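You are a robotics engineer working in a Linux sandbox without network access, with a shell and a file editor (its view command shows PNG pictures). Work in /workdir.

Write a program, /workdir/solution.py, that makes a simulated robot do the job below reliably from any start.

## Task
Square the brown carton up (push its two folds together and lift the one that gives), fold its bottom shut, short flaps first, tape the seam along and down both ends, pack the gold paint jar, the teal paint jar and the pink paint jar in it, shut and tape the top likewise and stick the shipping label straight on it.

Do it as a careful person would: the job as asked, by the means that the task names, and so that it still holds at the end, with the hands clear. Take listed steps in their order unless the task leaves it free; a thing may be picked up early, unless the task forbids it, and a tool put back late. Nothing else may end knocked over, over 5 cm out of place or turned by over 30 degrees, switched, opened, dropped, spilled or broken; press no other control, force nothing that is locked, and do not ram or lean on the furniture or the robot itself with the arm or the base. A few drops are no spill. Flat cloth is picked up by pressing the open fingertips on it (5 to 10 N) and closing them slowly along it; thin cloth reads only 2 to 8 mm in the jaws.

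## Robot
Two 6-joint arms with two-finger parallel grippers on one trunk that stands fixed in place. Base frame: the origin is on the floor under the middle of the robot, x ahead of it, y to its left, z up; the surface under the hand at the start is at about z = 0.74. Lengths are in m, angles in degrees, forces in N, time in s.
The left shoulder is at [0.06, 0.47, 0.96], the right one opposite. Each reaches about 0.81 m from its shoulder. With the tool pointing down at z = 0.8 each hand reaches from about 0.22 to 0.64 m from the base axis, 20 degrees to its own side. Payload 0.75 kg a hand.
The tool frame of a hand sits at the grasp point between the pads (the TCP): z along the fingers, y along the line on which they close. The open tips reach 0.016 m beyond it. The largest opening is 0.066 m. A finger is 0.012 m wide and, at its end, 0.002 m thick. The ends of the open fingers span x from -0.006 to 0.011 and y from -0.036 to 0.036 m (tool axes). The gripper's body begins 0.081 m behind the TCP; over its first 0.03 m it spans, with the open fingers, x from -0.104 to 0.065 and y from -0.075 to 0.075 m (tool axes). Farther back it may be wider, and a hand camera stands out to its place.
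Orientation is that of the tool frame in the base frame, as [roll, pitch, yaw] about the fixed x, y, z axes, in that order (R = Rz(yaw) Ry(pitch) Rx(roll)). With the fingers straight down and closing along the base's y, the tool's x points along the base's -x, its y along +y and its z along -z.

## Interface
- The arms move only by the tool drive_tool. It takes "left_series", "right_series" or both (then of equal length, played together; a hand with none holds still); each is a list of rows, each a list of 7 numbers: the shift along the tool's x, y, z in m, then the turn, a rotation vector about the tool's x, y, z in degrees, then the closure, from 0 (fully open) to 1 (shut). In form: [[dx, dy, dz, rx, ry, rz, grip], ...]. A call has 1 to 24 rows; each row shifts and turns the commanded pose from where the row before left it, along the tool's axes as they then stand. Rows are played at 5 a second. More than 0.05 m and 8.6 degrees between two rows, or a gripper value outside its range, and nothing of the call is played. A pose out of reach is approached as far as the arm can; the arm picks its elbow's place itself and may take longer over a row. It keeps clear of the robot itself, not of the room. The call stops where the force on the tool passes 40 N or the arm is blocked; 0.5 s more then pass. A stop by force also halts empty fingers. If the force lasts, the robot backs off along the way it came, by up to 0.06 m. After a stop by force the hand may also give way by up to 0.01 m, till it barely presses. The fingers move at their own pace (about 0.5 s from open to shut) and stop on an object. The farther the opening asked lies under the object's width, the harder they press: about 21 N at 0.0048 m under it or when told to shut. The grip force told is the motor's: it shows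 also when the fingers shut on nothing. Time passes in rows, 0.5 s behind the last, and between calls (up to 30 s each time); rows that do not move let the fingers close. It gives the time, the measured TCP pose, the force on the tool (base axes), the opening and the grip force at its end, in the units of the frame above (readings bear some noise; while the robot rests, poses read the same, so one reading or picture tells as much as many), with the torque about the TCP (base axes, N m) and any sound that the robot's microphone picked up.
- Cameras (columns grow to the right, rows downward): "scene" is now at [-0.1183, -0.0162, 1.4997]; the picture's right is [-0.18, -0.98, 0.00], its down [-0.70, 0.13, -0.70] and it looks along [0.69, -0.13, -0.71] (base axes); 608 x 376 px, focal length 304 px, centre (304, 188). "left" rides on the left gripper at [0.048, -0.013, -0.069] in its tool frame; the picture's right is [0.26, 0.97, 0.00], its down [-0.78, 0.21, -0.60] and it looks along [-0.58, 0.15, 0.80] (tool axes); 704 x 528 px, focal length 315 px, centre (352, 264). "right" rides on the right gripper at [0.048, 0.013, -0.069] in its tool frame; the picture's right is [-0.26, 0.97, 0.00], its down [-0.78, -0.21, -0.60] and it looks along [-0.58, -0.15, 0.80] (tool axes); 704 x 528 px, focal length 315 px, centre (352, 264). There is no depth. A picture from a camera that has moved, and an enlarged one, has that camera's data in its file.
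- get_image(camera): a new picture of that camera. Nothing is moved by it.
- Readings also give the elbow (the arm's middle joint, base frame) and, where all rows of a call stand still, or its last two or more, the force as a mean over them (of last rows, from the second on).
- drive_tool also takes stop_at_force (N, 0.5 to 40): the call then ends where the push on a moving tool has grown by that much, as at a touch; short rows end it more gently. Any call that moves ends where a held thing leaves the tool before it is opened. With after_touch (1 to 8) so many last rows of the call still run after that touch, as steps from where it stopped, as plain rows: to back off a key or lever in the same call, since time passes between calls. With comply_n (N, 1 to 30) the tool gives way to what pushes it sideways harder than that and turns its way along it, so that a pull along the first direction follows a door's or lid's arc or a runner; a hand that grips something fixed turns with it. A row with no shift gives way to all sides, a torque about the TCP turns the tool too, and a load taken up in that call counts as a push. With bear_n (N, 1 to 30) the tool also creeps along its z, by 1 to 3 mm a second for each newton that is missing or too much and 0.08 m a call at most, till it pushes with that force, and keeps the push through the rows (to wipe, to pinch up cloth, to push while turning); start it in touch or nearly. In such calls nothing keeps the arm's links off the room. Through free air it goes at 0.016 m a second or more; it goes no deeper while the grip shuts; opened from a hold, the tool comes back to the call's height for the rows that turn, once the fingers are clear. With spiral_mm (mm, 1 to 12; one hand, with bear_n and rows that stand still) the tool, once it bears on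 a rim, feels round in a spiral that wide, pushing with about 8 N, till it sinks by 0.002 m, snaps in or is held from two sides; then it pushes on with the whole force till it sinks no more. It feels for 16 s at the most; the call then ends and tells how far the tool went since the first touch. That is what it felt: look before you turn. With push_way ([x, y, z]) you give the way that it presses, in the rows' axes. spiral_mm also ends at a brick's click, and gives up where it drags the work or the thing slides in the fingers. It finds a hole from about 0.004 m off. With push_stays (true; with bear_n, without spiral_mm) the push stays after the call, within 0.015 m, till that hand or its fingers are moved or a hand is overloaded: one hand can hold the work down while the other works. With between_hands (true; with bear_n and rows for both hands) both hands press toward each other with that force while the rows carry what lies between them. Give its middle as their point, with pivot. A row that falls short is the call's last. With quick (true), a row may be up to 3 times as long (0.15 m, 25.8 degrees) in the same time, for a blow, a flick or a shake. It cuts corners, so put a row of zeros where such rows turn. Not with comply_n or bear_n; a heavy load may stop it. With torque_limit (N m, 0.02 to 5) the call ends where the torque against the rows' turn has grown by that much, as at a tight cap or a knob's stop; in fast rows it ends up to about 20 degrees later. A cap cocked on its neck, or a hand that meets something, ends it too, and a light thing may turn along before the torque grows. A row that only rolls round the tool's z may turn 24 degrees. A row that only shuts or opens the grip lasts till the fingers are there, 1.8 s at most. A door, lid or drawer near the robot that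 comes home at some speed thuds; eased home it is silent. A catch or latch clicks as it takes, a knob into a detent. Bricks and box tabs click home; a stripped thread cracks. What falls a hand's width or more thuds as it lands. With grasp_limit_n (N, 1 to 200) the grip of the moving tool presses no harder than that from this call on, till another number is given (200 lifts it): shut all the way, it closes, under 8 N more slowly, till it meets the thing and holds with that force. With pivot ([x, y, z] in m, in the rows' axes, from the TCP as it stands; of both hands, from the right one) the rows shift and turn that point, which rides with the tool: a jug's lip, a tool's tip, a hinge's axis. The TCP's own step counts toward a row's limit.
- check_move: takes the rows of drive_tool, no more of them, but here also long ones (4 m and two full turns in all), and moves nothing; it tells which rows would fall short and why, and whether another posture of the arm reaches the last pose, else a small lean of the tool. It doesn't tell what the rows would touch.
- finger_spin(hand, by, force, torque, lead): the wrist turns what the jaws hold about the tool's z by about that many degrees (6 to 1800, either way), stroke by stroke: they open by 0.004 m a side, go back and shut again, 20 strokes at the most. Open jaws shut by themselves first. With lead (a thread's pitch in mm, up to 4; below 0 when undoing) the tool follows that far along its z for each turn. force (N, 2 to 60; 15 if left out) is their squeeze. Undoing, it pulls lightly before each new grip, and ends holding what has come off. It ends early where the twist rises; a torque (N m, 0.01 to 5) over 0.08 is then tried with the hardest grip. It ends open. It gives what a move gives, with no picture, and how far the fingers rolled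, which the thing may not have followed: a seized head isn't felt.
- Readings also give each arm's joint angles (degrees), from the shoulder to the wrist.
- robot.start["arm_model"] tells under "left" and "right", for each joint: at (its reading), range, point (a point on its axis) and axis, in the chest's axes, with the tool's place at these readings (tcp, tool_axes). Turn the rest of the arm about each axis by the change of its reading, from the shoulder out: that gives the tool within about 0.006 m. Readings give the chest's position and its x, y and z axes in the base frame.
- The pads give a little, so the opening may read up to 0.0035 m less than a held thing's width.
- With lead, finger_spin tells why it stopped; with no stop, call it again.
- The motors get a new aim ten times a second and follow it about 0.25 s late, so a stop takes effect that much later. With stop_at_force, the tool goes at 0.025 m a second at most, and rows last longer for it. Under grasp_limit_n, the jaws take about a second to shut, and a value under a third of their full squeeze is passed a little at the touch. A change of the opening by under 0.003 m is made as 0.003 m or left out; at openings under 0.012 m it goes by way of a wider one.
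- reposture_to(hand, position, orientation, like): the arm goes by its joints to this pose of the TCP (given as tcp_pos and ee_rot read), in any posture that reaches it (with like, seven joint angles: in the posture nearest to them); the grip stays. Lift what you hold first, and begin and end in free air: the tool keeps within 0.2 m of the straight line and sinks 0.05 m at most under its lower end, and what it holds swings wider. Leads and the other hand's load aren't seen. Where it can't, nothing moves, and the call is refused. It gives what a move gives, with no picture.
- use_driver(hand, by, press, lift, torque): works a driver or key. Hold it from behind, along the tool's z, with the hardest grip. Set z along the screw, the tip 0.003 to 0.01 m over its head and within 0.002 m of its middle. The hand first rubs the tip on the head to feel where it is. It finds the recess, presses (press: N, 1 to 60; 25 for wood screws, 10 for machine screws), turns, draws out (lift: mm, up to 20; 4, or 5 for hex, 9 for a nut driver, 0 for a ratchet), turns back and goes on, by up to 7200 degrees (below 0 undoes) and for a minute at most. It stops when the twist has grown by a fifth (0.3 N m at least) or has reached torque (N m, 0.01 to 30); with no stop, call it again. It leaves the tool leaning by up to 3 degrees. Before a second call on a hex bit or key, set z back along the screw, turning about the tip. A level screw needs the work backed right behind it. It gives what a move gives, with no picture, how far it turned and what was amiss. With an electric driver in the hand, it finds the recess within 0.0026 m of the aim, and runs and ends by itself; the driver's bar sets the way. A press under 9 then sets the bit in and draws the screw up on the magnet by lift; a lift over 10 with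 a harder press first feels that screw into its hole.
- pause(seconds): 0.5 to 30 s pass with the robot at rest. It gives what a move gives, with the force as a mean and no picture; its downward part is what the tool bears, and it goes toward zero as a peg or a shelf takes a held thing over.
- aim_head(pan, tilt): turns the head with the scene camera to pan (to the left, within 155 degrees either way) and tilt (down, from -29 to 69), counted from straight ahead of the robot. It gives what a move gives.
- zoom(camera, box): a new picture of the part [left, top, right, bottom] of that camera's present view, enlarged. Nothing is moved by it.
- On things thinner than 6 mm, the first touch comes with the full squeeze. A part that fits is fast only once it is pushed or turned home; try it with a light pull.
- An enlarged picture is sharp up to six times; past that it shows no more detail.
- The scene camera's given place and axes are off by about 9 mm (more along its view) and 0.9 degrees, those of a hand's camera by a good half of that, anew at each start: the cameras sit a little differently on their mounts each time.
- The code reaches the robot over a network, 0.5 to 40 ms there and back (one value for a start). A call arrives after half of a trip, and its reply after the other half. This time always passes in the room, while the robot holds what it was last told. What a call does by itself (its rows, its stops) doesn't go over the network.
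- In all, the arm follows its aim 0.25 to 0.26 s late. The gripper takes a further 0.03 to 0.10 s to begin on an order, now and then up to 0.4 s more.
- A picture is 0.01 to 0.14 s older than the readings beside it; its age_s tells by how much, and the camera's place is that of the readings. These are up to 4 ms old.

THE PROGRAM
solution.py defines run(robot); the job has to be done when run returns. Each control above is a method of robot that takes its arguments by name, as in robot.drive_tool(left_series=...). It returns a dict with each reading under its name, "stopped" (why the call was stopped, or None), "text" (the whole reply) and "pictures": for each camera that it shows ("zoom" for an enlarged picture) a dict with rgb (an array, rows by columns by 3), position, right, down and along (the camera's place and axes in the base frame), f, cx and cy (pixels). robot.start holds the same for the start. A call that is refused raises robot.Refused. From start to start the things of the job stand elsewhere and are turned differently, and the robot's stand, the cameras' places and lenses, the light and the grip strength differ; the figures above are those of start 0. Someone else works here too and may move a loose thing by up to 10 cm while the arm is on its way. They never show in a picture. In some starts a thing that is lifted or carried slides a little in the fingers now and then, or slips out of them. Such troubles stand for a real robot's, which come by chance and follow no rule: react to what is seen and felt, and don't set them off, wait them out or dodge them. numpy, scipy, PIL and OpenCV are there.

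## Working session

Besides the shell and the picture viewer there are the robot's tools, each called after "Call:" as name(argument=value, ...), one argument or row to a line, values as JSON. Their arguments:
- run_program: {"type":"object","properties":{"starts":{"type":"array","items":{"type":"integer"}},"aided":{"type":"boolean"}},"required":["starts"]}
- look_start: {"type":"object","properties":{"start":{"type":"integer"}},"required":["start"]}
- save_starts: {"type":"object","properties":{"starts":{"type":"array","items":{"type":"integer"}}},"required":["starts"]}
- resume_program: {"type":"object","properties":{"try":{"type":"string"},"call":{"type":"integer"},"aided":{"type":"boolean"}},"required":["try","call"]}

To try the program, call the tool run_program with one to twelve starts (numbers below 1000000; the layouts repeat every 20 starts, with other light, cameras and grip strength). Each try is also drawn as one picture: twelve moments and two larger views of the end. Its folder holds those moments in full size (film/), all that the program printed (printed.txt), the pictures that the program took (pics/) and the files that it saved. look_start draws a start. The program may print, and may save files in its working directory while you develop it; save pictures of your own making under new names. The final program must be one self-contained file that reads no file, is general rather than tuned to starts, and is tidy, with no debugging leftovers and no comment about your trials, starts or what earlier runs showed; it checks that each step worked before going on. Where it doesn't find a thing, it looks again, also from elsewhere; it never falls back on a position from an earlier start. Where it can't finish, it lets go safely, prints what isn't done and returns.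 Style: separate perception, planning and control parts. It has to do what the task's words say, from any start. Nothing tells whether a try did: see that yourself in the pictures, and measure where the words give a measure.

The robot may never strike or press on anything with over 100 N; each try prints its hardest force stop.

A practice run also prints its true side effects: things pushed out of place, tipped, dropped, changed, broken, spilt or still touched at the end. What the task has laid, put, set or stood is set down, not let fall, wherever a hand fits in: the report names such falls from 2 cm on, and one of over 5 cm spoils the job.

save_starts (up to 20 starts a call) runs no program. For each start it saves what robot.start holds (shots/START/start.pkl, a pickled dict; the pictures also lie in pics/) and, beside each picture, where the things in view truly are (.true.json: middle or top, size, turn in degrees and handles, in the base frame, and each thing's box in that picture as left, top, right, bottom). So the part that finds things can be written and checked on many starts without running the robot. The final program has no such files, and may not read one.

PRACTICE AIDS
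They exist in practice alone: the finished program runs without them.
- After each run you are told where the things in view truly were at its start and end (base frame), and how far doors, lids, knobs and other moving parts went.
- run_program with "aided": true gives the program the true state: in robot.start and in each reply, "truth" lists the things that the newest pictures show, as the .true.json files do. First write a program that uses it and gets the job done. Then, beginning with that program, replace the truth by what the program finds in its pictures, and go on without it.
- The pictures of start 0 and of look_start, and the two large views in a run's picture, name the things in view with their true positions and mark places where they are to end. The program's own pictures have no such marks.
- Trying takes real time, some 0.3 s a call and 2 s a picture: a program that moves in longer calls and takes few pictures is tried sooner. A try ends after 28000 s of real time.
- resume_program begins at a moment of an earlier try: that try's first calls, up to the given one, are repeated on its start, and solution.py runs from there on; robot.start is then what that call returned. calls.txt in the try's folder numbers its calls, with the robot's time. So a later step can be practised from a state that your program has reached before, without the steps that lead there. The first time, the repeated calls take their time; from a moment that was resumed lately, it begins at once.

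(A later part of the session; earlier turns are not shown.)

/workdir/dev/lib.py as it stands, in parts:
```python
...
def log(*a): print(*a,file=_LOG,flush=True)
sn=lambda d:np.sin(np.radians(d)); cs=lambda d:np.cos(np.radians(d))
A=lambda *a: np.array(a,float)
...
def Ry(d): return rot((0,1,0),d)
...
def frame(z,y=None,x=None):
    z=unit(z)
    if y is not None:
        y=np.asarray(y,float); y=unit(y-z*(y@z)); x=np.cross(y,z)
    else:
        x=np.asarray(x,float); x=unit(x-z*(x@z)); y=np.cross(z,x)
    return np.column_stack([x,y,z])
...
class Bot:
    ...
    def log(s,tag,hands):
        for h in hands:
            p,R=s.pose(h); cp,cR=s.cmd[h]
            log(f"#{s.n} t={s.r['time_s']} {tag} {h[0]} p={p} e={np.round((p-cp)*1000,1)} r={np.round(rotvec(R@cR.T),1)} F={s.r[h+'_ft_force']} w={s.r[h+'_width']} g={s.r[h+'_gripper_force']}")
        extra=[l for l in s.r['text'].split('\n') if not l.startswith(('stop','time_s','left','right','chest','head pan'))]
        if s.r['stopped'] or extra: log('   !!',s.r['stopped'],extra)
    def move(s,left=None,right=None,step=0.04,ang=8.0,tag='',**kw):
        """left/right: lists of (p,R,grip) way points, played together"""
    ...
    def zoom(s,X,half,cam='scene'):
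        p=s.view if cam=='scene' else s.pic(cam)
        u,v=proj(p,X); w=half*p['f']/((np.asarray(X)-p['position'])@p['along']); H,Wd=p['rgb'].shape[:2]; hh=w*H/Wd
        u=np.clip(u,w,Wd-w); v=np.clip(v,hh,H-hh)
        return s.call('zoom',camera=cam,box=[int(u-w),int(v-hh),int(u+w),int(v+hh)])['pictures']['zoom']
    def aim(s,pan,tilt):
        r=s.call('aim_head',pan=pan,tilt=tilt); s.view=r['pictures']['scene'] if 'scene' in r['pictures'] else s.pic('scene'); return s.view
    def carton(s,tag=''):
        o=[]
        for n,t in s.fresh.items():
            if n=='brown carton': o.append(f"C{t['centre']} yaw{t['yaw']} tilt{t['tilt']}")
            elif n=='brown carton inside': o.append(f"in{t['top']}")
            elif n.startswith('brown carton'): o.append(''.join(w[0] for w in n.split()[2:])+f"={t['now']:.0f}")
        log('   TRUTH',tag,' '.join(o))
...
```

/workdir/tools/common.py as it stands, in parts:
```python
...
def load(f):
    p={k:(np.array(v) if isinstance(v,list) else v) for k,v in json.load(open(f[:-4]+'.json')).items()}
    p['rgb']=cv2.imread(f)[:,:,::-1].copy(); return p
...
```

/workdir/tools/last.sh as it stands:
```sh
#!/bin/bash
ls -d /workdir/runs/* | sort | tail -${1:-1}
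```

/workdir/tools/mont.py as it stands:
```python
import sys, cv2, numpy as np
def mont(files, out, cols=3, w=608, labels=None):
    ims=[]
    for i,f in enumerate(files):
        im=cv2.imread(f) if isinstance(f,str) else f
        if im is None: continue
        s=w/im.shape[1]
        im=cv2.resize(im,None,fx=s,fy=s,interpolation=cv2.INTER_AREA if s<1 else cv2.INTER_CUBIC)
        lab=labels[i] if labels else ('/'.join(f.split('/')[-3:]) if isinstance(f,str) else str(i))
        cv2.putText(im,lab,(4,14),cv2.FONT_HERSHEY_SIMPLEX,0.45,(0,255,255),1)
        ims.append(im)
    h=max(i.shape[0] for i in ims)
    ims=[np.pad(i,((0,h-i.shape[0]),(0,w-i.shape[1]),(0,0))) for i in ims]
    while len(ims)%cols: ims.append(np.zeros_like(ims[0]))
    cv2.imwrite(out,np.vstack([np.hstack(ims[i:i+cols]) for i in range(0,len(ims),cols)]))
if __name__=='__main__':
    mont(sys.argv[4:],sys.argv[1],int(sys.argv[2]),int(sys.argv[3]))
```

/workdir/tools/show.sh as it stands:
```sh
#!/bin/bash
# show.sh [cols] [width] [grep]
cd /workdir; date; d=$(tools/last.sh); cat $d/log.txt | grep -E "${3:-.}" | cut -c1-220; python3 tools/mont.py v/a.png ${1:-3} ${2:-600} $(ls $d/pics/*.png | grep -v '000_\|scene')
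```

View /workdir/v/a.png

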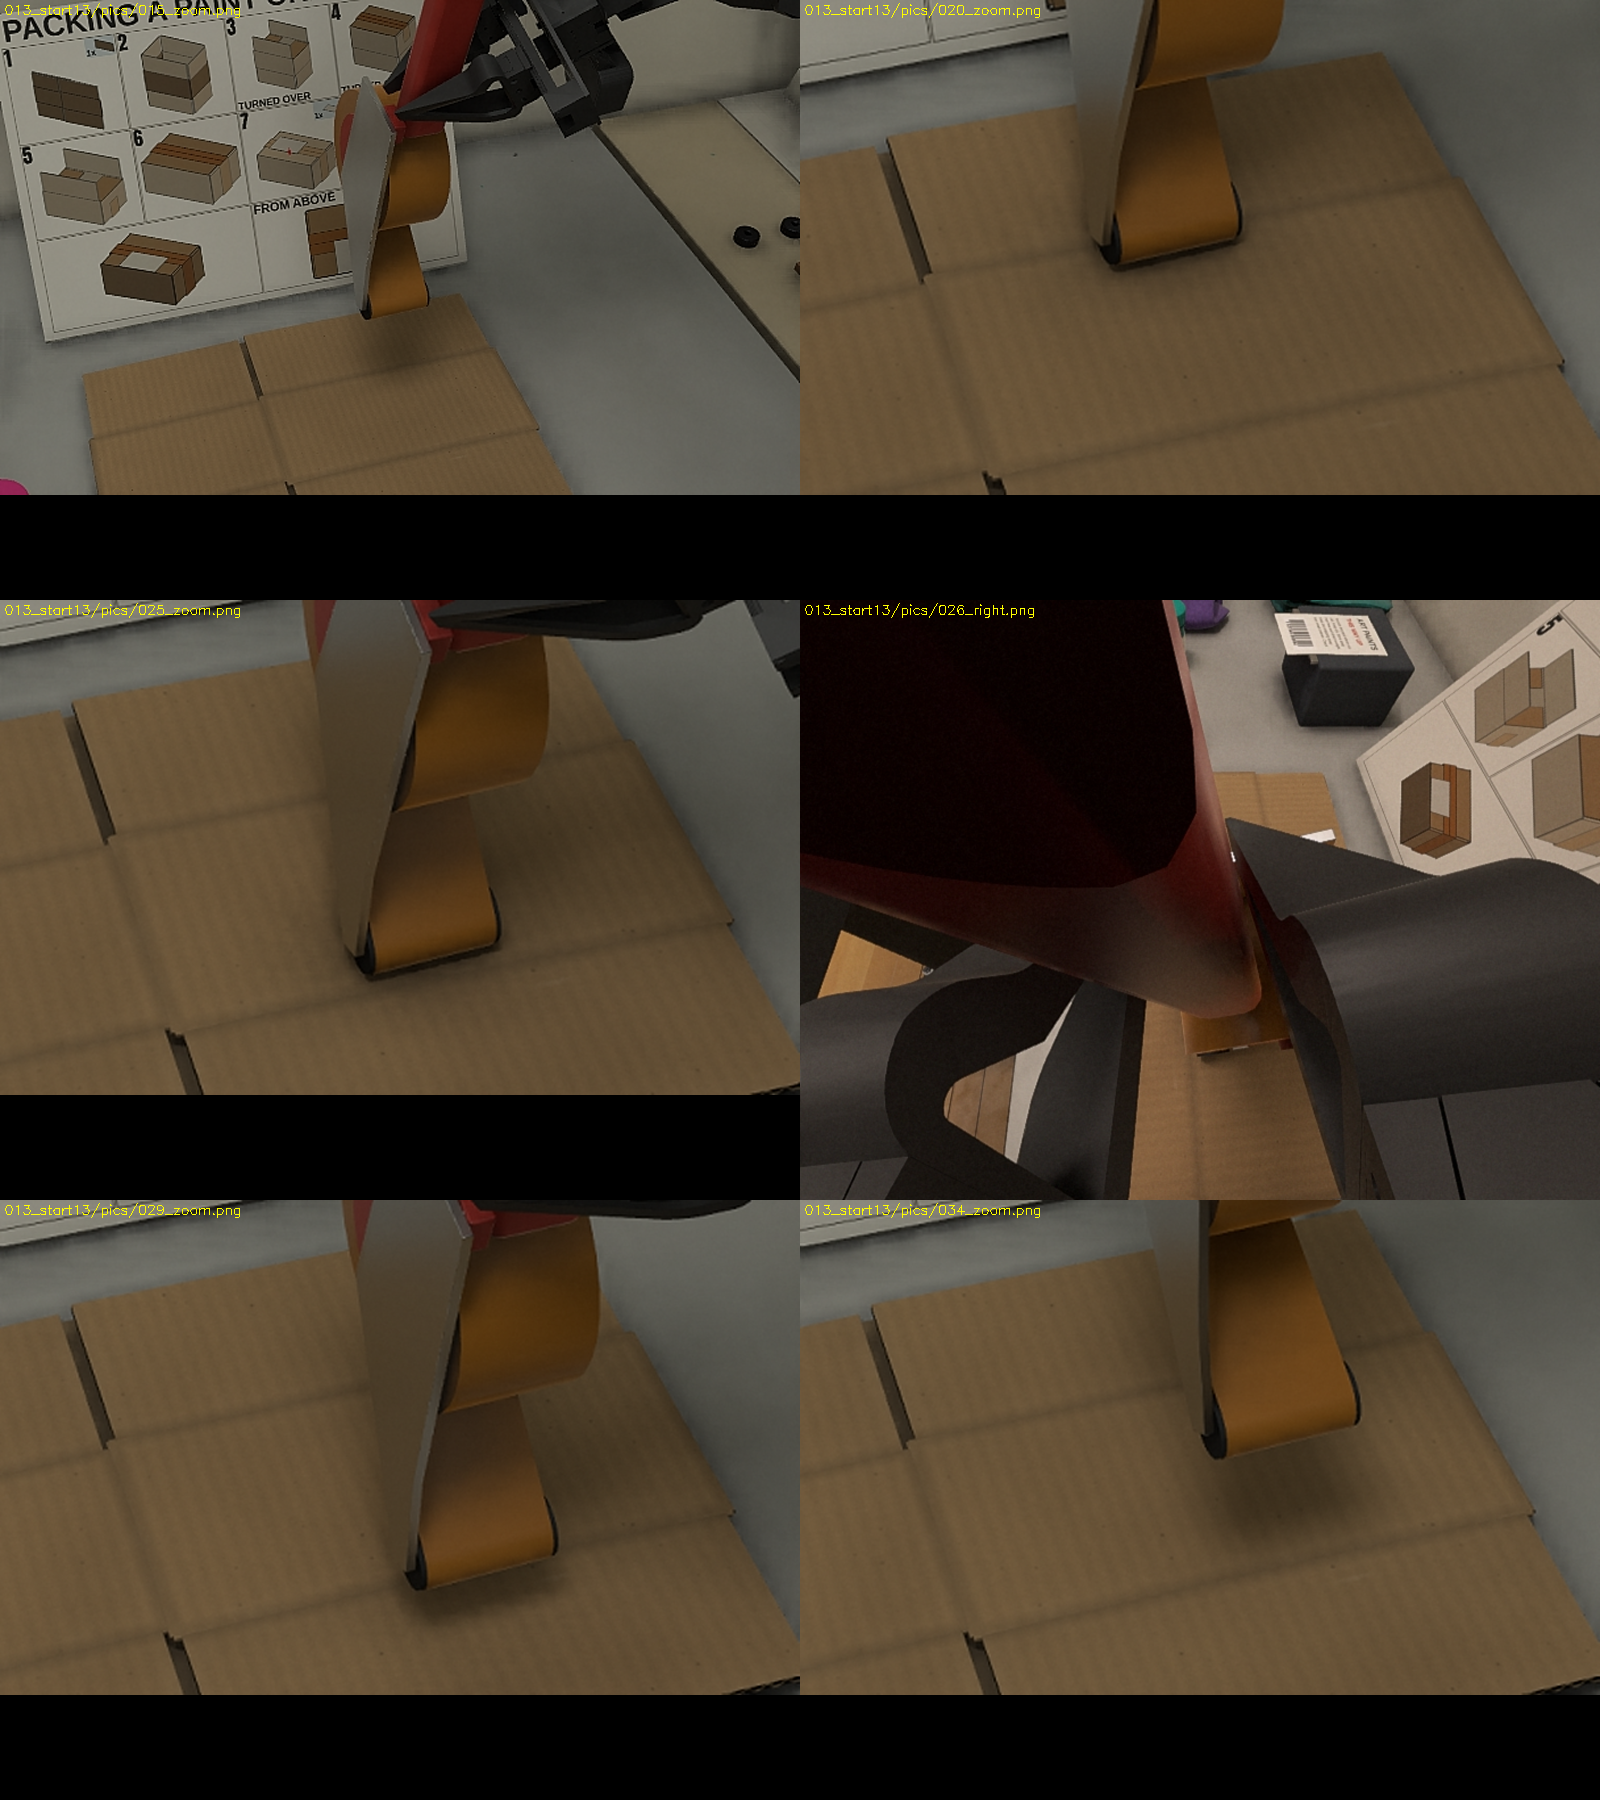

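```bash
cd /workdir && cat > dev/x.py <<'EOF'
def run(robot):
    b=Bot(robot)
    pitch=30
    RG=frame((sn(pitch),0,-cs(pitch)),y=(0,1,0)); pG=A(-0.06-.1415,-0.019+.0505,-0.008)
    G0=np.column_stack([(0,0,-1),(1,0,0),(0,-1,0)])
    def tool(roller,lean):  # lean>0: handle toward the robot
        G=Ry(-lean)@G0
        return (np.asarray(roller)+G@pG,G@RG,1)
    b.aim(-15,45)
    for lean,x0 in ((10,.52),(-20,.50),(-42,.48)):
        b.move(right=tool((x0,-.27,.79),lean),step=0.02,ang=4)
        for z in (.76,.75,.74):
            b.move(right=tool((x0,-.27,z),lean),step=0.005)
        b.zoom((.47,-.27,.78),0.15)
        b.move(right=tool((x0-.05,-.27,.74),lean),step=0.005)
        b.zoom((.47,-.27,.78),0.15)
        b.move(right=tool((x0-.07,-.27,.81),lean),step=0.005)
        b.zoom((.47,-.27,.78),0.15); b.carton()
        log([t for n,t in b.fresh.items() if 'tape' in n])
EOF
cat dev/lib.py dev/x.py > solution.py
```

```text
(no output)
```

Call:
resume_program(
  try="runs/013_start13",
  call=14,
  aided=true,
)

```text
start 13: the program ran to its end; ended at 57 s after 29 calls; force stops 0; side effects: order gun is still touched; picture: runs/014_start13/film.png
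truly, at the start (base frame, m): brown carton middle [0.478, -0.125, 0.742], turned -90.0 degrees; gold paint jar middle [0.353, 0.177, 0.772], turned 94.0 degrees; brown carton inside top [0.436, -0.125, 0.818], turned -90.0 degrees; teal paint jar middle [0.439, 0.2, 0.772], turned -26.0 degrees; pink paint jar middle [0.432, 0.059, 0.772], turned 178.0 degrees; shipping label middle [0.62, 0.13, 0.815], turned -90.0 degrees; brown carton left bottom flap middle [0.396, -0.09, 0.748], turned to 0.0 degrees (shut 90.0, open 0.0); brown carton front bottom flap middle [0.392, -0.125, 0.742], turned to 0.0 degrees (shut 90.0, open 0.0); brown carton left wall middle [0.478, -0.09, 0.748], turned to 2.0 degrees (shut 90.0, open 0.0); brown carton back bottom flap middle [0.392, -0.275, 0.751], turned to 0.0 degrees (shut 90.0, open 0.0); brown carton back wall middle [0.478, -0.275, 0.751], turned to 178.0 degrees (shut 90.0, open 0.0); brown carton left top flap middle [0.56, -0.09, 0.748], turned to 0.0 degrees (shut 90.0, open 0.0); brown carton front top flap middle [0.564, -0.125, 0.742], turned to 0.0 degrees (shut 90.0, open 0.0); purple t-shirt middle [0.449, 0.353, 0.761], its own corners (two of the hem, then the upper outer ends) [[0.406, 0.345, 0.745], [0.392, 0.372, 0.742], [0.435, 0.308, 0.741], [0.392, 0.426, 0.741]], the middle of its top edge [0.488, 0.342, 0.746], 27% lying open; brown carton back top flap middle [0.564, -0.275, 0.751], turned to 0.0 degrees (shut 90.0, open 0.0); label feeder middle [0.646, 0.13, 0.777], turned -90.0 degrees
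truly, at the end (base frame, m): brown carton middle [0.478, -0.125, 0.742], turned -90.0 degrees; gold paint jar middle [0.353, 0.177, 0.772], turned 94.0 degrees; brown carton inside top [0.436, -0.125, 0.818], turned -90.0 degrees; teal paint jar middle [0.439, 0.2, 0.772], turned -26.0 degrees; pink paint jar middle [0.432, 0.059, 0.772], turned 178.0 degrees; shipping label middle [0.62, 0.13, 0.815], turned -90.0 degrees; red tape gun middle [0.509, -0.267, 0.88], turned 177.0 degrees; brown carton back top flap middle [0.564, -0.275, 0.751], turned to 0.3 degrees (shut 90.0, open 0.0); brown carton back wall middle [0.478, -0.275, 0.751], turned to 178.0 degrees (shut 90.0, open 0.0); brown carton back bottom flap middle [0.392, -0.275, 0.751], turned to 0.3 degrees (shut 90.0, open 0.0); brown carton front top flap middle [0.564, -0.125, 0.742], turned to 0.0 degrees (shut 90.0, open 0.0); carton leaflet middle [0.747, -0.2, 0.873], turned -90.0 degrees; brown carton left top flap middle [0.56, -0.09, 0.748], turned to 0.0 degrees (shut 90.0, open 0.0); brown carton left wall middle [0.478, -0.09, 0.748], turned to 2.0 degrees (shut 90.0, open 0.0); brown carton front bottom flap middle [0.392, -0.125, 0.742], turned to -0.0 degrees (shut 90.0, open 0.0); brown carton left bottom flap middle [0.396, -0.09, 0.748], turned to 0.0 degrees (shut 90.0, open 0.0)
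truly, parts that move: brown carton left bottom flap turns from 90 (shut) to 0 (open) degrees: 0 at the start, 0 to 0 on the way, 0 at the end; brown carton front bottom flap turns from 90 (shut) to 0 (open) degrees: 0 at the start, 0 to 0 on the way, -0 at the end; brown carton left wall turns from 90 (shut) to 0 (open) degrees: 2 at the start, 2 to 2 on the way, 2 at the end; brown carton back bottom flap turns from 90 (shut) to 0 (open) degrees: 0 at the start, 0 to 0.3 on the way, 0.3 at the end; brown carton back wall turns from 90 (shut) to 0 (open) degrees: 178 at the start, 178 to 178 on the way, 178 at the end; brown carton left top flap turns from 90 (shut) to 0 (open) degrees: 0 at the start, 0 to 0 on the way, 0 at the end; brown carton front top flap turns from 90 (shut) to 0 (open) degrees: 0 at the start, 0 to 0 on the way, 0 at the end; brown carton back top flap turns from 90 (shut) to 0 (open) degrees: 0 at the start, 0 to 0.3 on the way, 0.3 at the end
```

```bash
cd /workdir && tools/show.sh 3 560
```

```text
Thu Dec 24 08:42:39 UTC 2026
#3 t=24.8  r p=[ 0.5162 -0.2625  0.9897] e=[ 0.2 -0.5 -4.2] r=[ 0.2  0.1 -0.2] F=[-11.2, -0.6, -4.8] w=0.0216 g=33.3
#4 t=26.6  r p=[ 0.5198 -0.2614  0.9669] e=[3.8 0.6 3. ] r=[ 0.5 -0.3 -0. ] F=[1.9, -1.4, 2.7] w=0.0216 g=33.1
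#5 t=27.5  r p=[ 0.5207 -0.2583  0.9661] e=[ 4.7  3.7 12.2] r=[ 1.6 -0.4 -0.4] F=[1.7, -1.3, 8.8] w=0.0216 g=32.9
#6 t=28.4  r p=[ 0.5215 -0.2569  0.9655] e=[ 5.5  5.1 21.6] r=[ 2.4 -0.9 -0.7] F=[1.8, -0.8, 14.3] w=0.0216 g=33.1
#8 t=30.9  r p=[ 0.4758 -0.2572  0.9594] e=[ 9.8  4.8 15.5] r=[ 1.9 -3.6  0.1] F=[9.2, -0.3, 12.1] w=0.0221 g=32.7
#10 t=34.5  r p=[ 0.4493 -0.2599  0.9972] e=[  3.3   2.1 -16.7] r=[-0.1  1.7 -0.5] F=[6.0, 1.0, -9.1] w=0.0216 g=33.4
   TRUTH  C[0.478, -0.125, 0.742] yaw-90.0 tilt0 in[0.436, -0.125, 0.818] bw=178 bbf=0 btf=0 fbf=-0 lw=2 lbf=0 ftf=0 ltf=0
[{'name': 'red tape gun', 'centre': [0.478, -0.267, 0.946], 'size': [0.307, 0.125, 0.058], 'yaw': 5.0, 'tilt': 91, 'foot_top_z': [0.782, 1.11], 'handles': [[0.439, -0.27, 1.033]]}]
#12 t=36.6  r p=[ 0.5991 -0.2583  0.9631] e=[ 0.6  3.7 -5.5] r=[-0.2 -0.2  0.2] F=[-19.2, -1.0, -4.8] w=0.0216 g=33.2
#13 t=38.3  r p=[ 0.602  -0.2578  0.9455] e=[3.5 4.2 6.9] r=[ 0.3 -0.1 -0.1] F=[3.6, 0.3, 4.3] w=0.0216 g=32.7
#14 t=39.2  r p=[ 0.6019 -0.2574  0.9371] e=[3.4 4.6 8.5] r=[ 0.6  0.3 -0.5] F=[4.5, 0.2, 5.6] w=0.0216 g=32.6
#15 t=40.1  r p=[ 0.6024 -0.2574  0.9302] e=[ 3.9  4.6 11.6] r=[ 0.6  0.6 -0.7] F=[3.7, -0.8, 7.6] w=0.0218 g=32.9
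#17 t=42.7  r p=[ 0.5535 -0.2588  0.9132] e=[ 5.   3.2 -5.4] r=[ 0.8  3.6 -1.7] F=[15.1, -0.2, 3.5] w=0.023 g=32.9
#19 t=46.2  r p=[ 0.5345 -0.2603  0.9657] e=[  6.    1.7 -22.9] r=[ 0.   1.2 -0. ] F=[14.8, 0.9, -7.2] w=0.0221 g=32.8
   TRUTH  C[0.478, -0.125, 0.742] yaw-90.0 tilt0 in[0.436, -0.125, 0.818] btf=0 bw=178 bbf=0 ftf=0 ltf=0 lw=2 fbf=-0 lbf=0
[{'name': 'red tape gun', 'centre': [0.526, -0.269, 0.908], 'size': [0.307, 0.125, 0.058], 'yaw': 179.0, 'tilt': 91, 'foot_top_z': [0.742, 1.074], 'handles': [[0.55, -0.27, 1.0]]}]
#21 t=47.8  r p=[ 0.6047 -0.2584  0.9393] e=[-33.5   3.6  20.6] r=[-0.2 -7.8 -0.1] F=[-15.8, -0.9, 0.8] w=0.0218 g=33.2
#22 t=49.5  r p=[ 0.6074 -0.2577  0.9294] e=[-30.8   4.3  40.7] r=[ 0.2 -9.6 -0.1] F=[-9.2, -1.1, 3.2] w=0.0218 g=33.0
#23 t=50.4  r p=[ 0.6073 -0.2579  0.9185] e=[-30.9   4.1  39.8] r=[ 0.2 -9.2  0. ] F=[-9.8, -0.4, 1.5] w=0.0218 g=33.2
#24 t=51.3  r p=[ 0.6075 -0.258   0.909 ] e=[-30.7   4.   40.3] r=[ 0.3 -9.5 -0. ] F=[-5.3, -0.2, 2.5] w=0.0218 g=33.2
#26 t=53.9  r p=[ 0.562  -0.2578  0.8929] e=[-26.2   4.2  24.2] r=[ 1.2 -6.4 -1.7] F=[16.2, -1.4, 5.6] w=0.0221 g=32.6
#28 t=57.4  r p=[ 0.5307 -0.2594  0.9346] e=[-37.5   2.6  -4.1] r=[-0.1 -6.7 -0.6] F=[16.4, 0.3, -8.2] w=0.0218 g=33.2
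   TRUTH  C[0.478, -0.125, 0.742] yaw-90.0 tilt0 in[0.436, -0.125, 0.818] btf=0 bw=178 bbf=0 ftf=0 ltf=0 lw=2 fbf=-0 lbf=0
[{'name': 'red tape gun', 'centre': [0.509, -0.267, 0.88], 'size': [0.307, 0.125, 0.058], 'yaw': 177.0, 'tilt': 92, 'foot_top_z': [0.72, 1.04], 'handles': [[0.554, -0.271, 0.964]]}]
```

View /workdir/v/a.png

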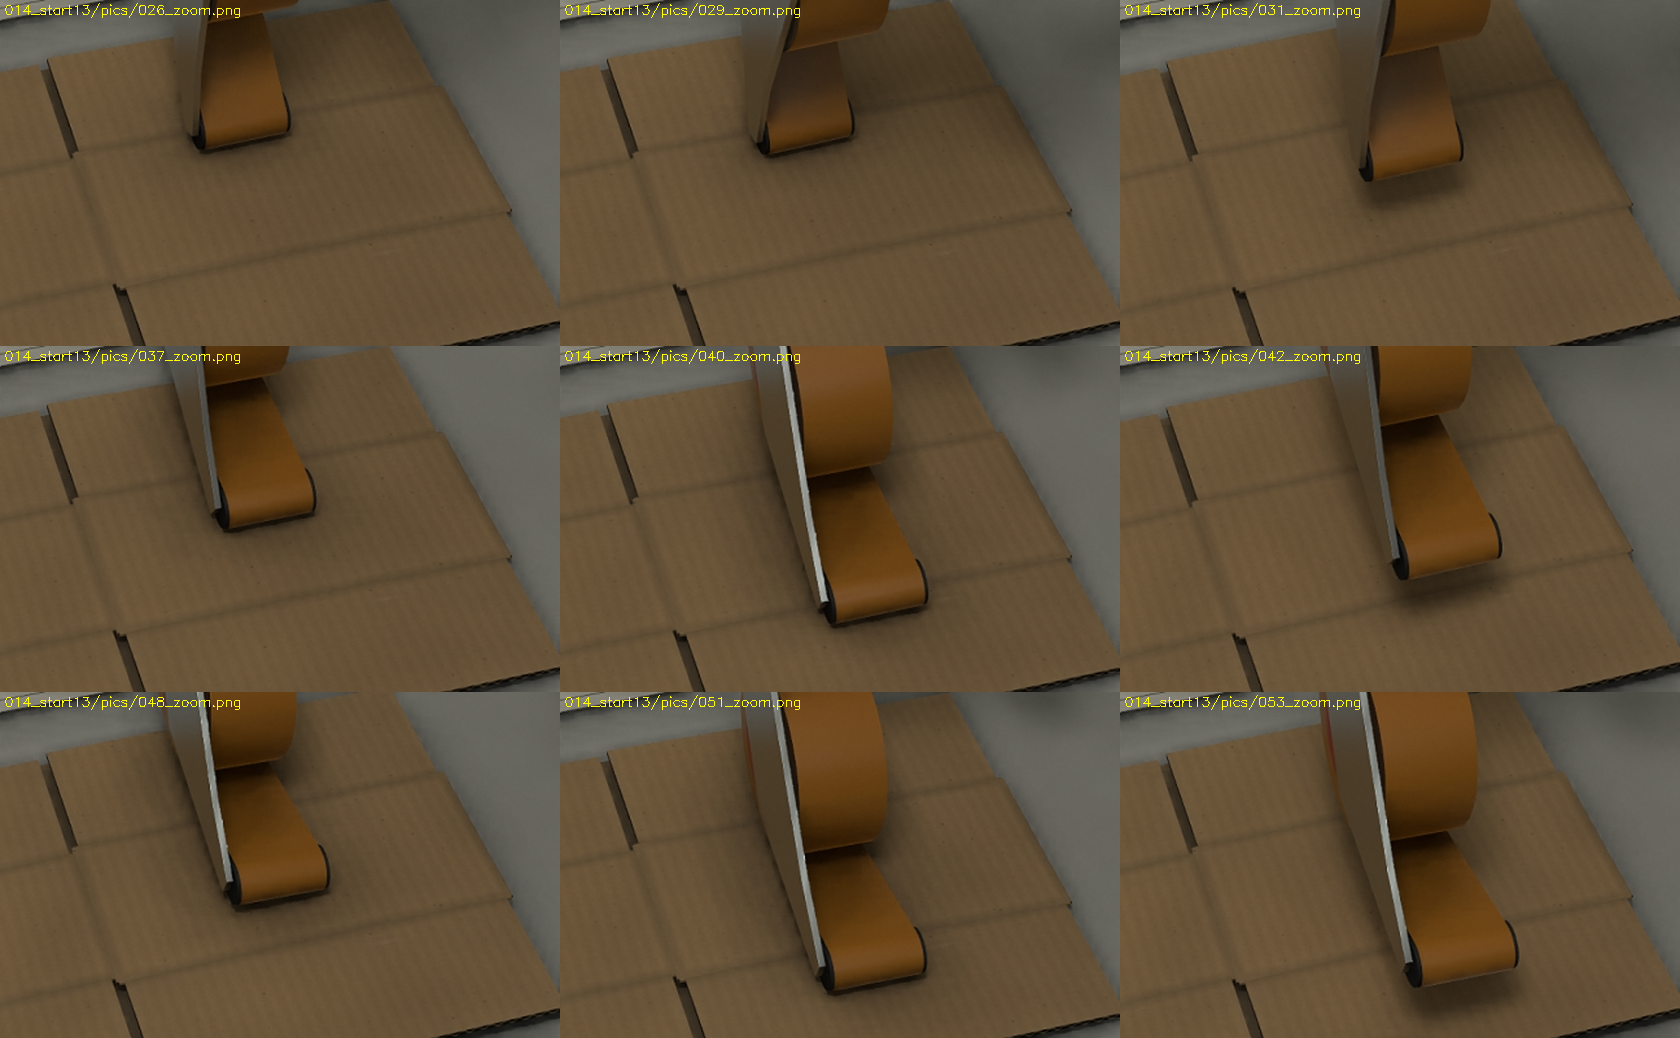

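```bash
cd /workdir && cat > dev/x.py <<'EOF'
def run(robot):
    b=Bot(robot)
    pitch=30
    RG=frame((sn(pitch),0,-cs(pitch)),y=(0,1,0)); pG=A(-0.06-.1415,-0.019+.0505,-0.008)
    G0=np.column_stack([(0,0,-1),(1,0,0),(0,-1,0)])
    def tool(roller,lean):  # lean>0: handle toward the robot
        G=Ry(-lean)@G0
        return (np.asarray(roller)+G@pG,G@RG,1)
    b.aim(-15,45)
    for lean,x0,y in ((10,.49,-.09),(-62,.40,-.30)):
        b.move(right=tool((x0,y,.81),lean),step=0.02,ang=4)
        for z in (.76,.748):
            b.move(right=tool((x0,y,z),lean),step=0.005)
        b.zoom((x0-.03,y,.78),0.15)
        b.move(right=tool((x0-.07,y,.748),lean),step=0.005)
        b.zoom((x0-.03,y,.78),0.15)
        b.move(right=tool((x0-.08,y,.82),lean),step=0.005)
        b.zoom((x0-.03,y,.78),0.15); b.carton()
        log([t for n,t in b.fresh.items() if 'tape' in n])
EOF
cat dev/lib.py dev/x.py > solution.py
```

```text
(no output)
```

Call:
resume_program(
  try="runs/013_start13",
  call=14,
  aided=true,
)

```text
start 13: the program ran to its end; ended at 50 s after 18 calls; force stops 0; side effects: order gun is still touched; picture: runs/015_start13/film.png
truly, at the start (base frame, m): brown carton middle [0.478, -0.125, 0.742], turned -90.0 degrees; gold paint jar middle [0.353, 0.177, 0.772], turned 94.0 degrees; brown carton inside top [0.436, -0.125, 0.818], turned -90.0 degrees; teal paint jar middle [0.439, 0.2, 0.772], turned -26.0 degrees; pink paint jar middle [0.432, 0.059, 0.772], turned 178.0 degrees; shipping label middle [0.62, 0.13, 0.815], turned -90.0 degrees; brown carton left bottom flap middle [0.396, -0.09, 0.748], turned to 0.0 degrees (shut 90.0, open 0.0); brown carton front bottom flap middle [0.392, -0.125, 0.742], turned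 to 0.0 degrees (shut 90.0, open 0.0); brown carton left wall middle [0.478, -0.09, 0.748], turned to 2.0 degrees (shut 90.0, open 0.0); brown carton back bottom flap middle [0.392, -0.275, 0.751], turned to 0.0 degrees (shut 90.0, open 0.0); brown carton back wall middle [0.478, -0.275, 0.751], turned to 178.0 degrees (shut 90.0, open 0.0); brown carton left top flap middle [0.56, -0.09, 0.748], turned to 0.0 degrees (shut 90.0, open 0.0); brown carton front top flap middle [0.564, -0.125, 0.742], turned to 0.0 degrees (shut 90.0, open 0.0); purple t-shirt middle [0.449, 0.353, 0.761], its own corners (two of the hem, then the upper outer ends) [[0.406, 0.345, 0.745], [0.392, 0.372, 0.742], [0.435, 0.308, 0.741], [0.392, 0.426, 0.741]], the middle of its top edge [0.488, 0.342, 0.746], 27% lying open; brown carton back top flap middle [0.564, -0.275, 0.751], turned to 0.0 degrees (shut 90.0, open 0.0); label feeder middle [0.646, 0.13, 0.777], turned -90.0 degrees
truly, at the end (base frame, m): brown carton middle [0.478, -0.125, 0.742], turned -90.0 degrees; gold paint jar middle [0.353, 0.177, 0.772], turned 94.0 degrees; brown carton inside top [0.436, -0.125, 0.818], turned -90.0 degrees; teal paint jar middle [0.439, 0.2, 0.772], turned -26.0 degrees; pink paint jar middle [0.432, 0.059, 0.772], turned 178.0 degrees; shipping label middle [0.62, 0.13, 0.815], turned -90.0 degrees; red tape gun middle [0.449, -0.278, 0.868], turned -176.0 degrees; brown carton back wall middle [0.478, -0.275, 0.751], turned to 178.0 degrees (shut 90.0, open 0.0); brown carton back top flap middle [0.564, -0.275, 0.751], turned to 0.0 degrees (shut 90.0, open 0.0); brown carton back bottom flap middle [0.392, -0.275, 0.751], turned to 0.0 degrees (shut 90.0, open 0.0); brown carton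 right bottom flap middle [0.395, -0.31, 0.744], turned to 0.1 degrees (shut 90.0, open 0.0); brown carton front top flap middle [0.564, -0.125, 0.742], turned to 0.0 degrees (shut 90.0, open 0.0); brown carton front bottom flap middle [0.392, -0.125, 0.742], turned to 0.1 degrees (shut 90.0, open 0.0); brown carton left wall middle [0.478, -0.09, 0.748], turned to 2.0 degrees (shut 90.0, open 0.0); brown carton left top flap middle [0.56, -0.09, 0.748], turned to 0.0 degrees (shut 90.0, open 0.0); brown carton left bottom flap middle [0.395, -0.09, 0.748], turned to 0.3 degrees (shut 90.0, open 0.0)
truly, parts that move: brown carton left bottom flap turns from 90 (shut) to 0 (open) degrees: 0 at the start, 0 to 0.3 on the way, 0.3 at the end; brown carton front bottom flap turns from 90 (shut) to 0 (open) degrees: 0 at the start, 0 to 0.1 on the way, 0.1 at the end; brown carton left wall turns from 90 (shut) to 0 (open) degrees: 2 at the start, 2 to 2 on the way, 2 at the end; brown carton back bottom flap turns from 90 (shut) to 0 (open) degrees: 0 at the start, 0 to 0 on the way, 0 at the end; brown carton back wall turns from 90 (shut) to 0 (open) degrees: 178 at the start, 178 to 178 on the way, 178 at the end; brown carton left top flap turns from 90 (shut) to 0 (open) degrees: 0 at the start, 0 to 0 on the way, 0 at the end; brown carton front top flap turns from 90 (shut) to 0 (open) degrees: 0 at the start, 0 to 0 on the way, 0 at the end; brown carton back top flap turns from 90 (shut) to 0 (open) degrees: 0 at the start, 0 to 0 on the way, 0 at the end
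```

```bash
cd /workdir && tools/show.sh 3 560
```

```text
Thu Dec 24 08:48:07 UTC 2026
#3 t=26.5  r p=[ 0.4848 -0.0814  1.0084] e=[-1.2  0.6 -5.5] r=[-0.3  0.4 -0.1] F=[-10.4, -6.2, -4.8] w=0.0216 g=33.3
#4 t=29.0  r p=[ 0.4891 -0.0795  0.9653] e=[3.1 2.5 1.4] r=[ 0.1 -0.2 -0. ] F=[1.9, -0.4, 2.1] w=0.0216 g=33.1
#5 t=30.1  r p=[ 0.4906 -0.0783  0.9647] e=[ 4.6  3.7 12.8] r=[ 1.1 -0.7 -0.4] F=[1.5, 0.0, 7.6] w=0.0216 g=33.0
#7 t=33.4  r p=[ 0.4245 -0.0762  0.9614] e=[8.5 5.8 9.5] r=[ 1.2 -1.9 -0.1] F=[9.6, 4.5, 6.5] w=0.0216 g=33.0
#9 t=37.0  r p=[ 0.4101 -0.0811  0.9979] e=[  4.1   0.9 -26. ] r=[-1.8  1.9 -0.4] F=[0.4, 0.1, -10.3] w=0.0216 g=33.4
   TRUTH  C[0.478, -0.125, 0.742] yaw-90.0 tilt0 in[0.436, -0.125, 0.818] lbf=0 lw=2 fbf=0 ltf=0 ftf=0 bbf=0 bw=178 btf=0
[{'name': 'red tape gun', 'centre': [0.434, -0.093, 0.945], 'size': [0.307, 0.125, 0.058], 'yaw': -29.0, 'tilt': 85, 'foot_top_z': [0.782, 1.109], 'handles': [[0.403, -0.086, 1.035]]}]
#11 t=40.9  r p=[ 0.5759 -0.2637  0.8896] e=[-16.8  28.3  12.8] r=[ 0.1 -8.6  0.4] F=[-23.1, -0.1, -0.1] w=0.0216 g=33.3
#12 t=42.0  r p=[ 0.5771 -0.2648  0.8863] e=[-15.6  27.2  59.5] r=[ 1.4 -7.7 -0.9] F=[19.7, 0.8, 4.5] w=0.0216 g=33.1
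#13 t=43.1  r p=[ 0.5773 -0.2647  0.886 ] e=[-15.4  27.3  71.2] r=[ 1.6 -7.6 -1.2] F=[16.4, 1.1, 7.5] w=0.0216 g=32.7
#15 t=46.5  r p=[ 0.5173 -0.2655  0.8864] e=[-5.4 26.5 71.6] r=[ 2.4 -9.6 -2.4] F=[17.1, -0.4, 12.7] w=0.0216 g=32.6
#17 t=50.0  r p=[ 0.4861 -0.2656  0.9174] e=[-26.6  26.4  30.6] r=[-0.1 -7.6 -0.3] F=[13.9, 1.0, -10.0] w=0.0216 g=33.1
   TRUTH  C[0.478, -0.125, 0.742] yaw-90.0 tilt0 in[0.436, -0.125, 0.818] bw=178 btf=0 bbf=0 rbf=0 fbf=0 lw=2 ltf=0 lbf=0
[{'name': 'red tape gun', 'centre': [0.449, -0.278, 0.868], 'size': [0.307, 0.125, 0.058], 'yaw': -176.0, 'tilt': 90, 'foot_top_z': [0.726, 1.01], 'handles': [[0.513, -0.274, 0.938]]}]
```

View /workdir/v/a.png

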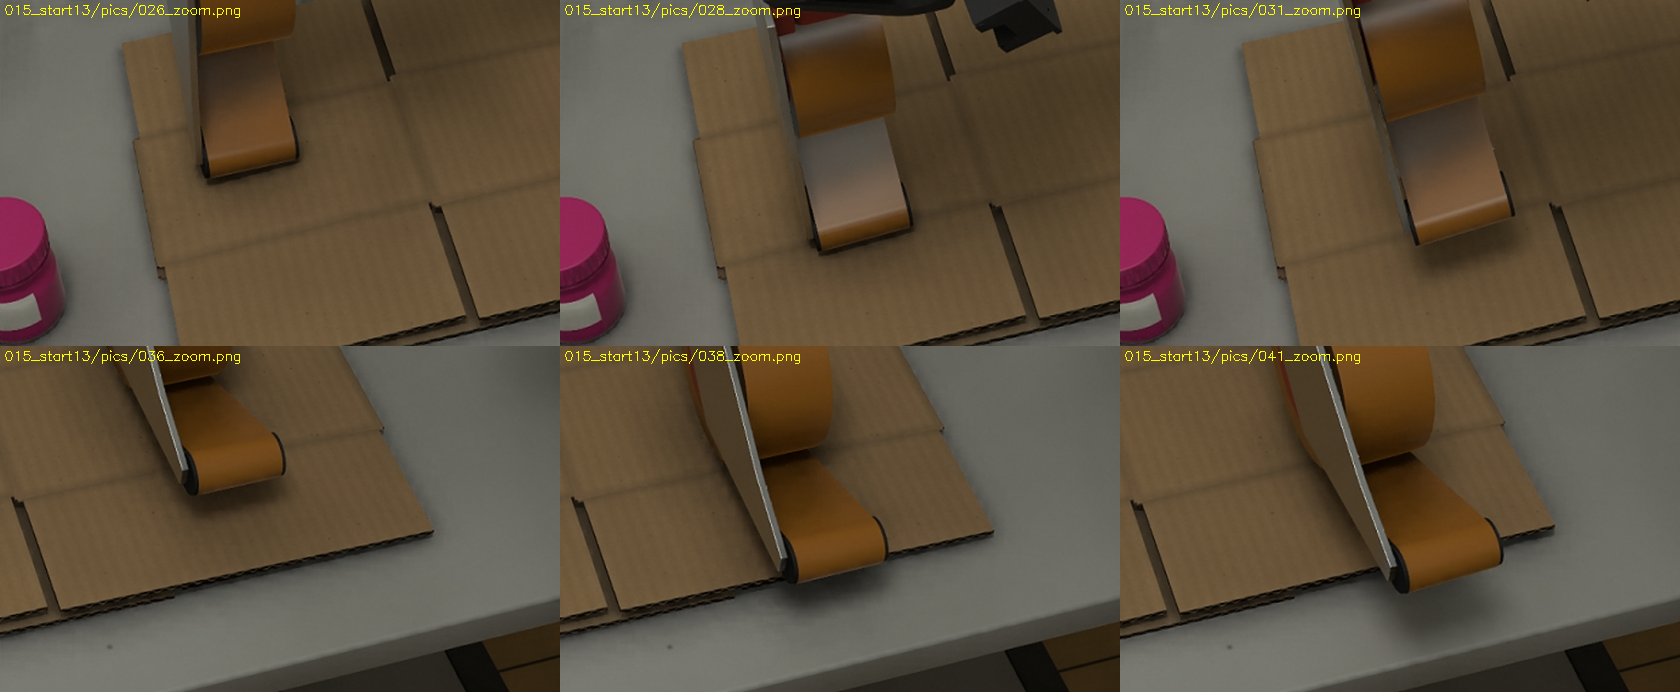

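```bash
cd /workdir
python3 - <<'EOF'
import json,glob,pickle
import numpy as np
for s in range(20):
    T={}
    for f in glob.glob(f'shots/{s}/pics/*.true.json'):
        for t in json.load(open(f))['things']: T[t['name']]=t
    st=pickle.load(open(f'shots/{s}/start.pkl','rb'))
    c=T['brown carton']; sh=T.get('purple t-shirt'); fd=T.get('label feeder'); g=T.get('red tape gun')
    off=np.round(np.array(sh['centre'][:2])-[0.349,0.253],2) if sh else None
    print(s,'off',off,'C',c['centre'][:2],c['yaw'],'J',[T[k+' paint jar']['centre'][:2] for k in ('gold','teal','pink') if k+' paint jar' in T],'F',fd and (fd['centre'][:2],fd['yaw']),'G',g and (g['centre'][:2],g['yaw']))
EOF
cat runs/009_start14/log.txt | cut -c1-200 | head -70
```

```text
0 off [0. 0.] C [0.302, -0.197] -87.0 J [[0.435, 0.032], [0.349, 0.06], [0.36, -0.034]] F ([0.562, 0.033], -88.0) G None
1 off [0.05 0.05] C [0.41, -0.223] -99.0 J [[0.353, 0.092], [0.503, 0.153], [0.468, -0.009]] F None G None
2 off [0.   0.05] C [0.378, -0.175] -90.0 J [[0.423, 0.154], [0.307, 0.054], [0.405, -0.013]] F ([0.546, 0.08], -90.0) G None
3 off [0.  0.2] C [0.384, -0.034] -114.0 J [[0.442, 0.161], [0.394, 0.262], [0.309, 0.227]] F ([0.582, 0.242], -104.0) G None
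#3 t=3.4  l p=[0.384  0.0115 0.8796] e=[-1.  -1.8  7.3] r=[-0.2 -0.6 -0.6] F=[0.3, 0.0, 3.1] w=0.0 g=24.4
#3 t=3.4  r p=[ 0.3615 -0.4054  0.8776] e=[1.5 3.3 4.2] r=[ 0.4 -1.   0.3] F=[1.3, 0.0, 3.8] w=0.0 g=24.2
#4 t=4.9  l p=[0.3856 0.0108 0.7808] e=[ 0.6 -2.5  8.5] r=[-0.6 -0.3 -0.3] F=[-3.2, 3.5, 6.1] w=0.0 g=23.9
#4 t=4.9  r p=[ 0.3629 -0.4055  0.777 ] e=[2.9 3.2 3.6] r=[ 1.  -0.6 -0.1] F=[0.0, -1.3, 4.3] w=0.0 g=23.9
#5 t=7.2  l p=[0.3841 0.0058 0.7517] e=[ 4.1 -7.5 19.4] r=[-1.5 -2.3 -1.4] F=[-8.1, 6.4, 17.0] w=0.0 g=23.6
#5 t=7.2  r p=[ 0.3603 -0.4047  0.7509] e=[0.3 4.  9.5] r=[ 1.2 -0.8  0.2] F=[-12.1, -6.9, 26.5] w=0.0 g=24.7
z0 -0.002518729087126803
#6 t=9.2  l p=[ 0.3711 -0.0109  0.7453] e=[6.1 1.8 9. ] r=[-0.7 -0.2  0.5] F=[-4.3, 11.1, 9.7] w=0.0 g=23.7
#7 t=10.5  r p=[ 0.3591 -0.4051  0.7671] e=[-0.9  3.6 -6.8] r=[ 1.   0.5 -0.2] F=[7.8, -1.9, -8.4] w=0.0 g=24.5
#8 t=12.0  r p=[ 0.3605 -0.4059  0.7533] e=[0.5 2.8 2.4] r=[ 0.7 -0.6  0.1] F=[-2.9, -2.8, 4.1] w=0.0 g=24.0
#9 t=12.7 settle r p=[ 0.3582 -0.4062  0.7526] e=[-1.3  5.3  1.1] r=[ 1.  -0.1 -0.2] F=[-6.0, 0.4, 3.0] w=0.0 g=24.1
#10 t=15.0  r p=[ 0.3656 -0.4019  0.752 ] e=[  6.1 -28.4  -2.5] r=[-1.  -1.  -2.1] F=[2.3, -2.2, 2.6] w=0.0 g=0.0
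   !! stopped in row 8 (right hand): the force on the tool passed its limit at 40 N (the readings are from after the stop); the commanded pose is now the measured one ['stops so far: 1, the hardest at
   TRUTH push 0.003 C[0.381, -0.128, 0.742] yaw-88.0 tilt0 in[0.339, -0.129, 0.819] lw=2 ltf=0 bw=178 lbf=0 bbf=0 ftf=0 fbf=0 btf=0
#12 t=17.3  r p=[ 0.3662 -0.3968  0.769 ] e=[  6.7 -29.3  -7.5] r=[-2.  -0.6 -2.5] F=[0.8, -36.3, -4.2] w=0.0 g=0.0
   !! None ['stops so far: 1, the hardest at 40 N']
   TRUTH lift 0.003 C[0.382, -0.126, 0.742] yaw-89.0 tilt0 in[0.34, -0.127, 0.818] lw=8 ltf=0 bw=172 lbf=0 bbf=0 ftf=0 fbf=0 btf=0Traceback (most recent call last):
  File "<stdin>", line 8, in <module>
KeyError: 'brown carton'
```

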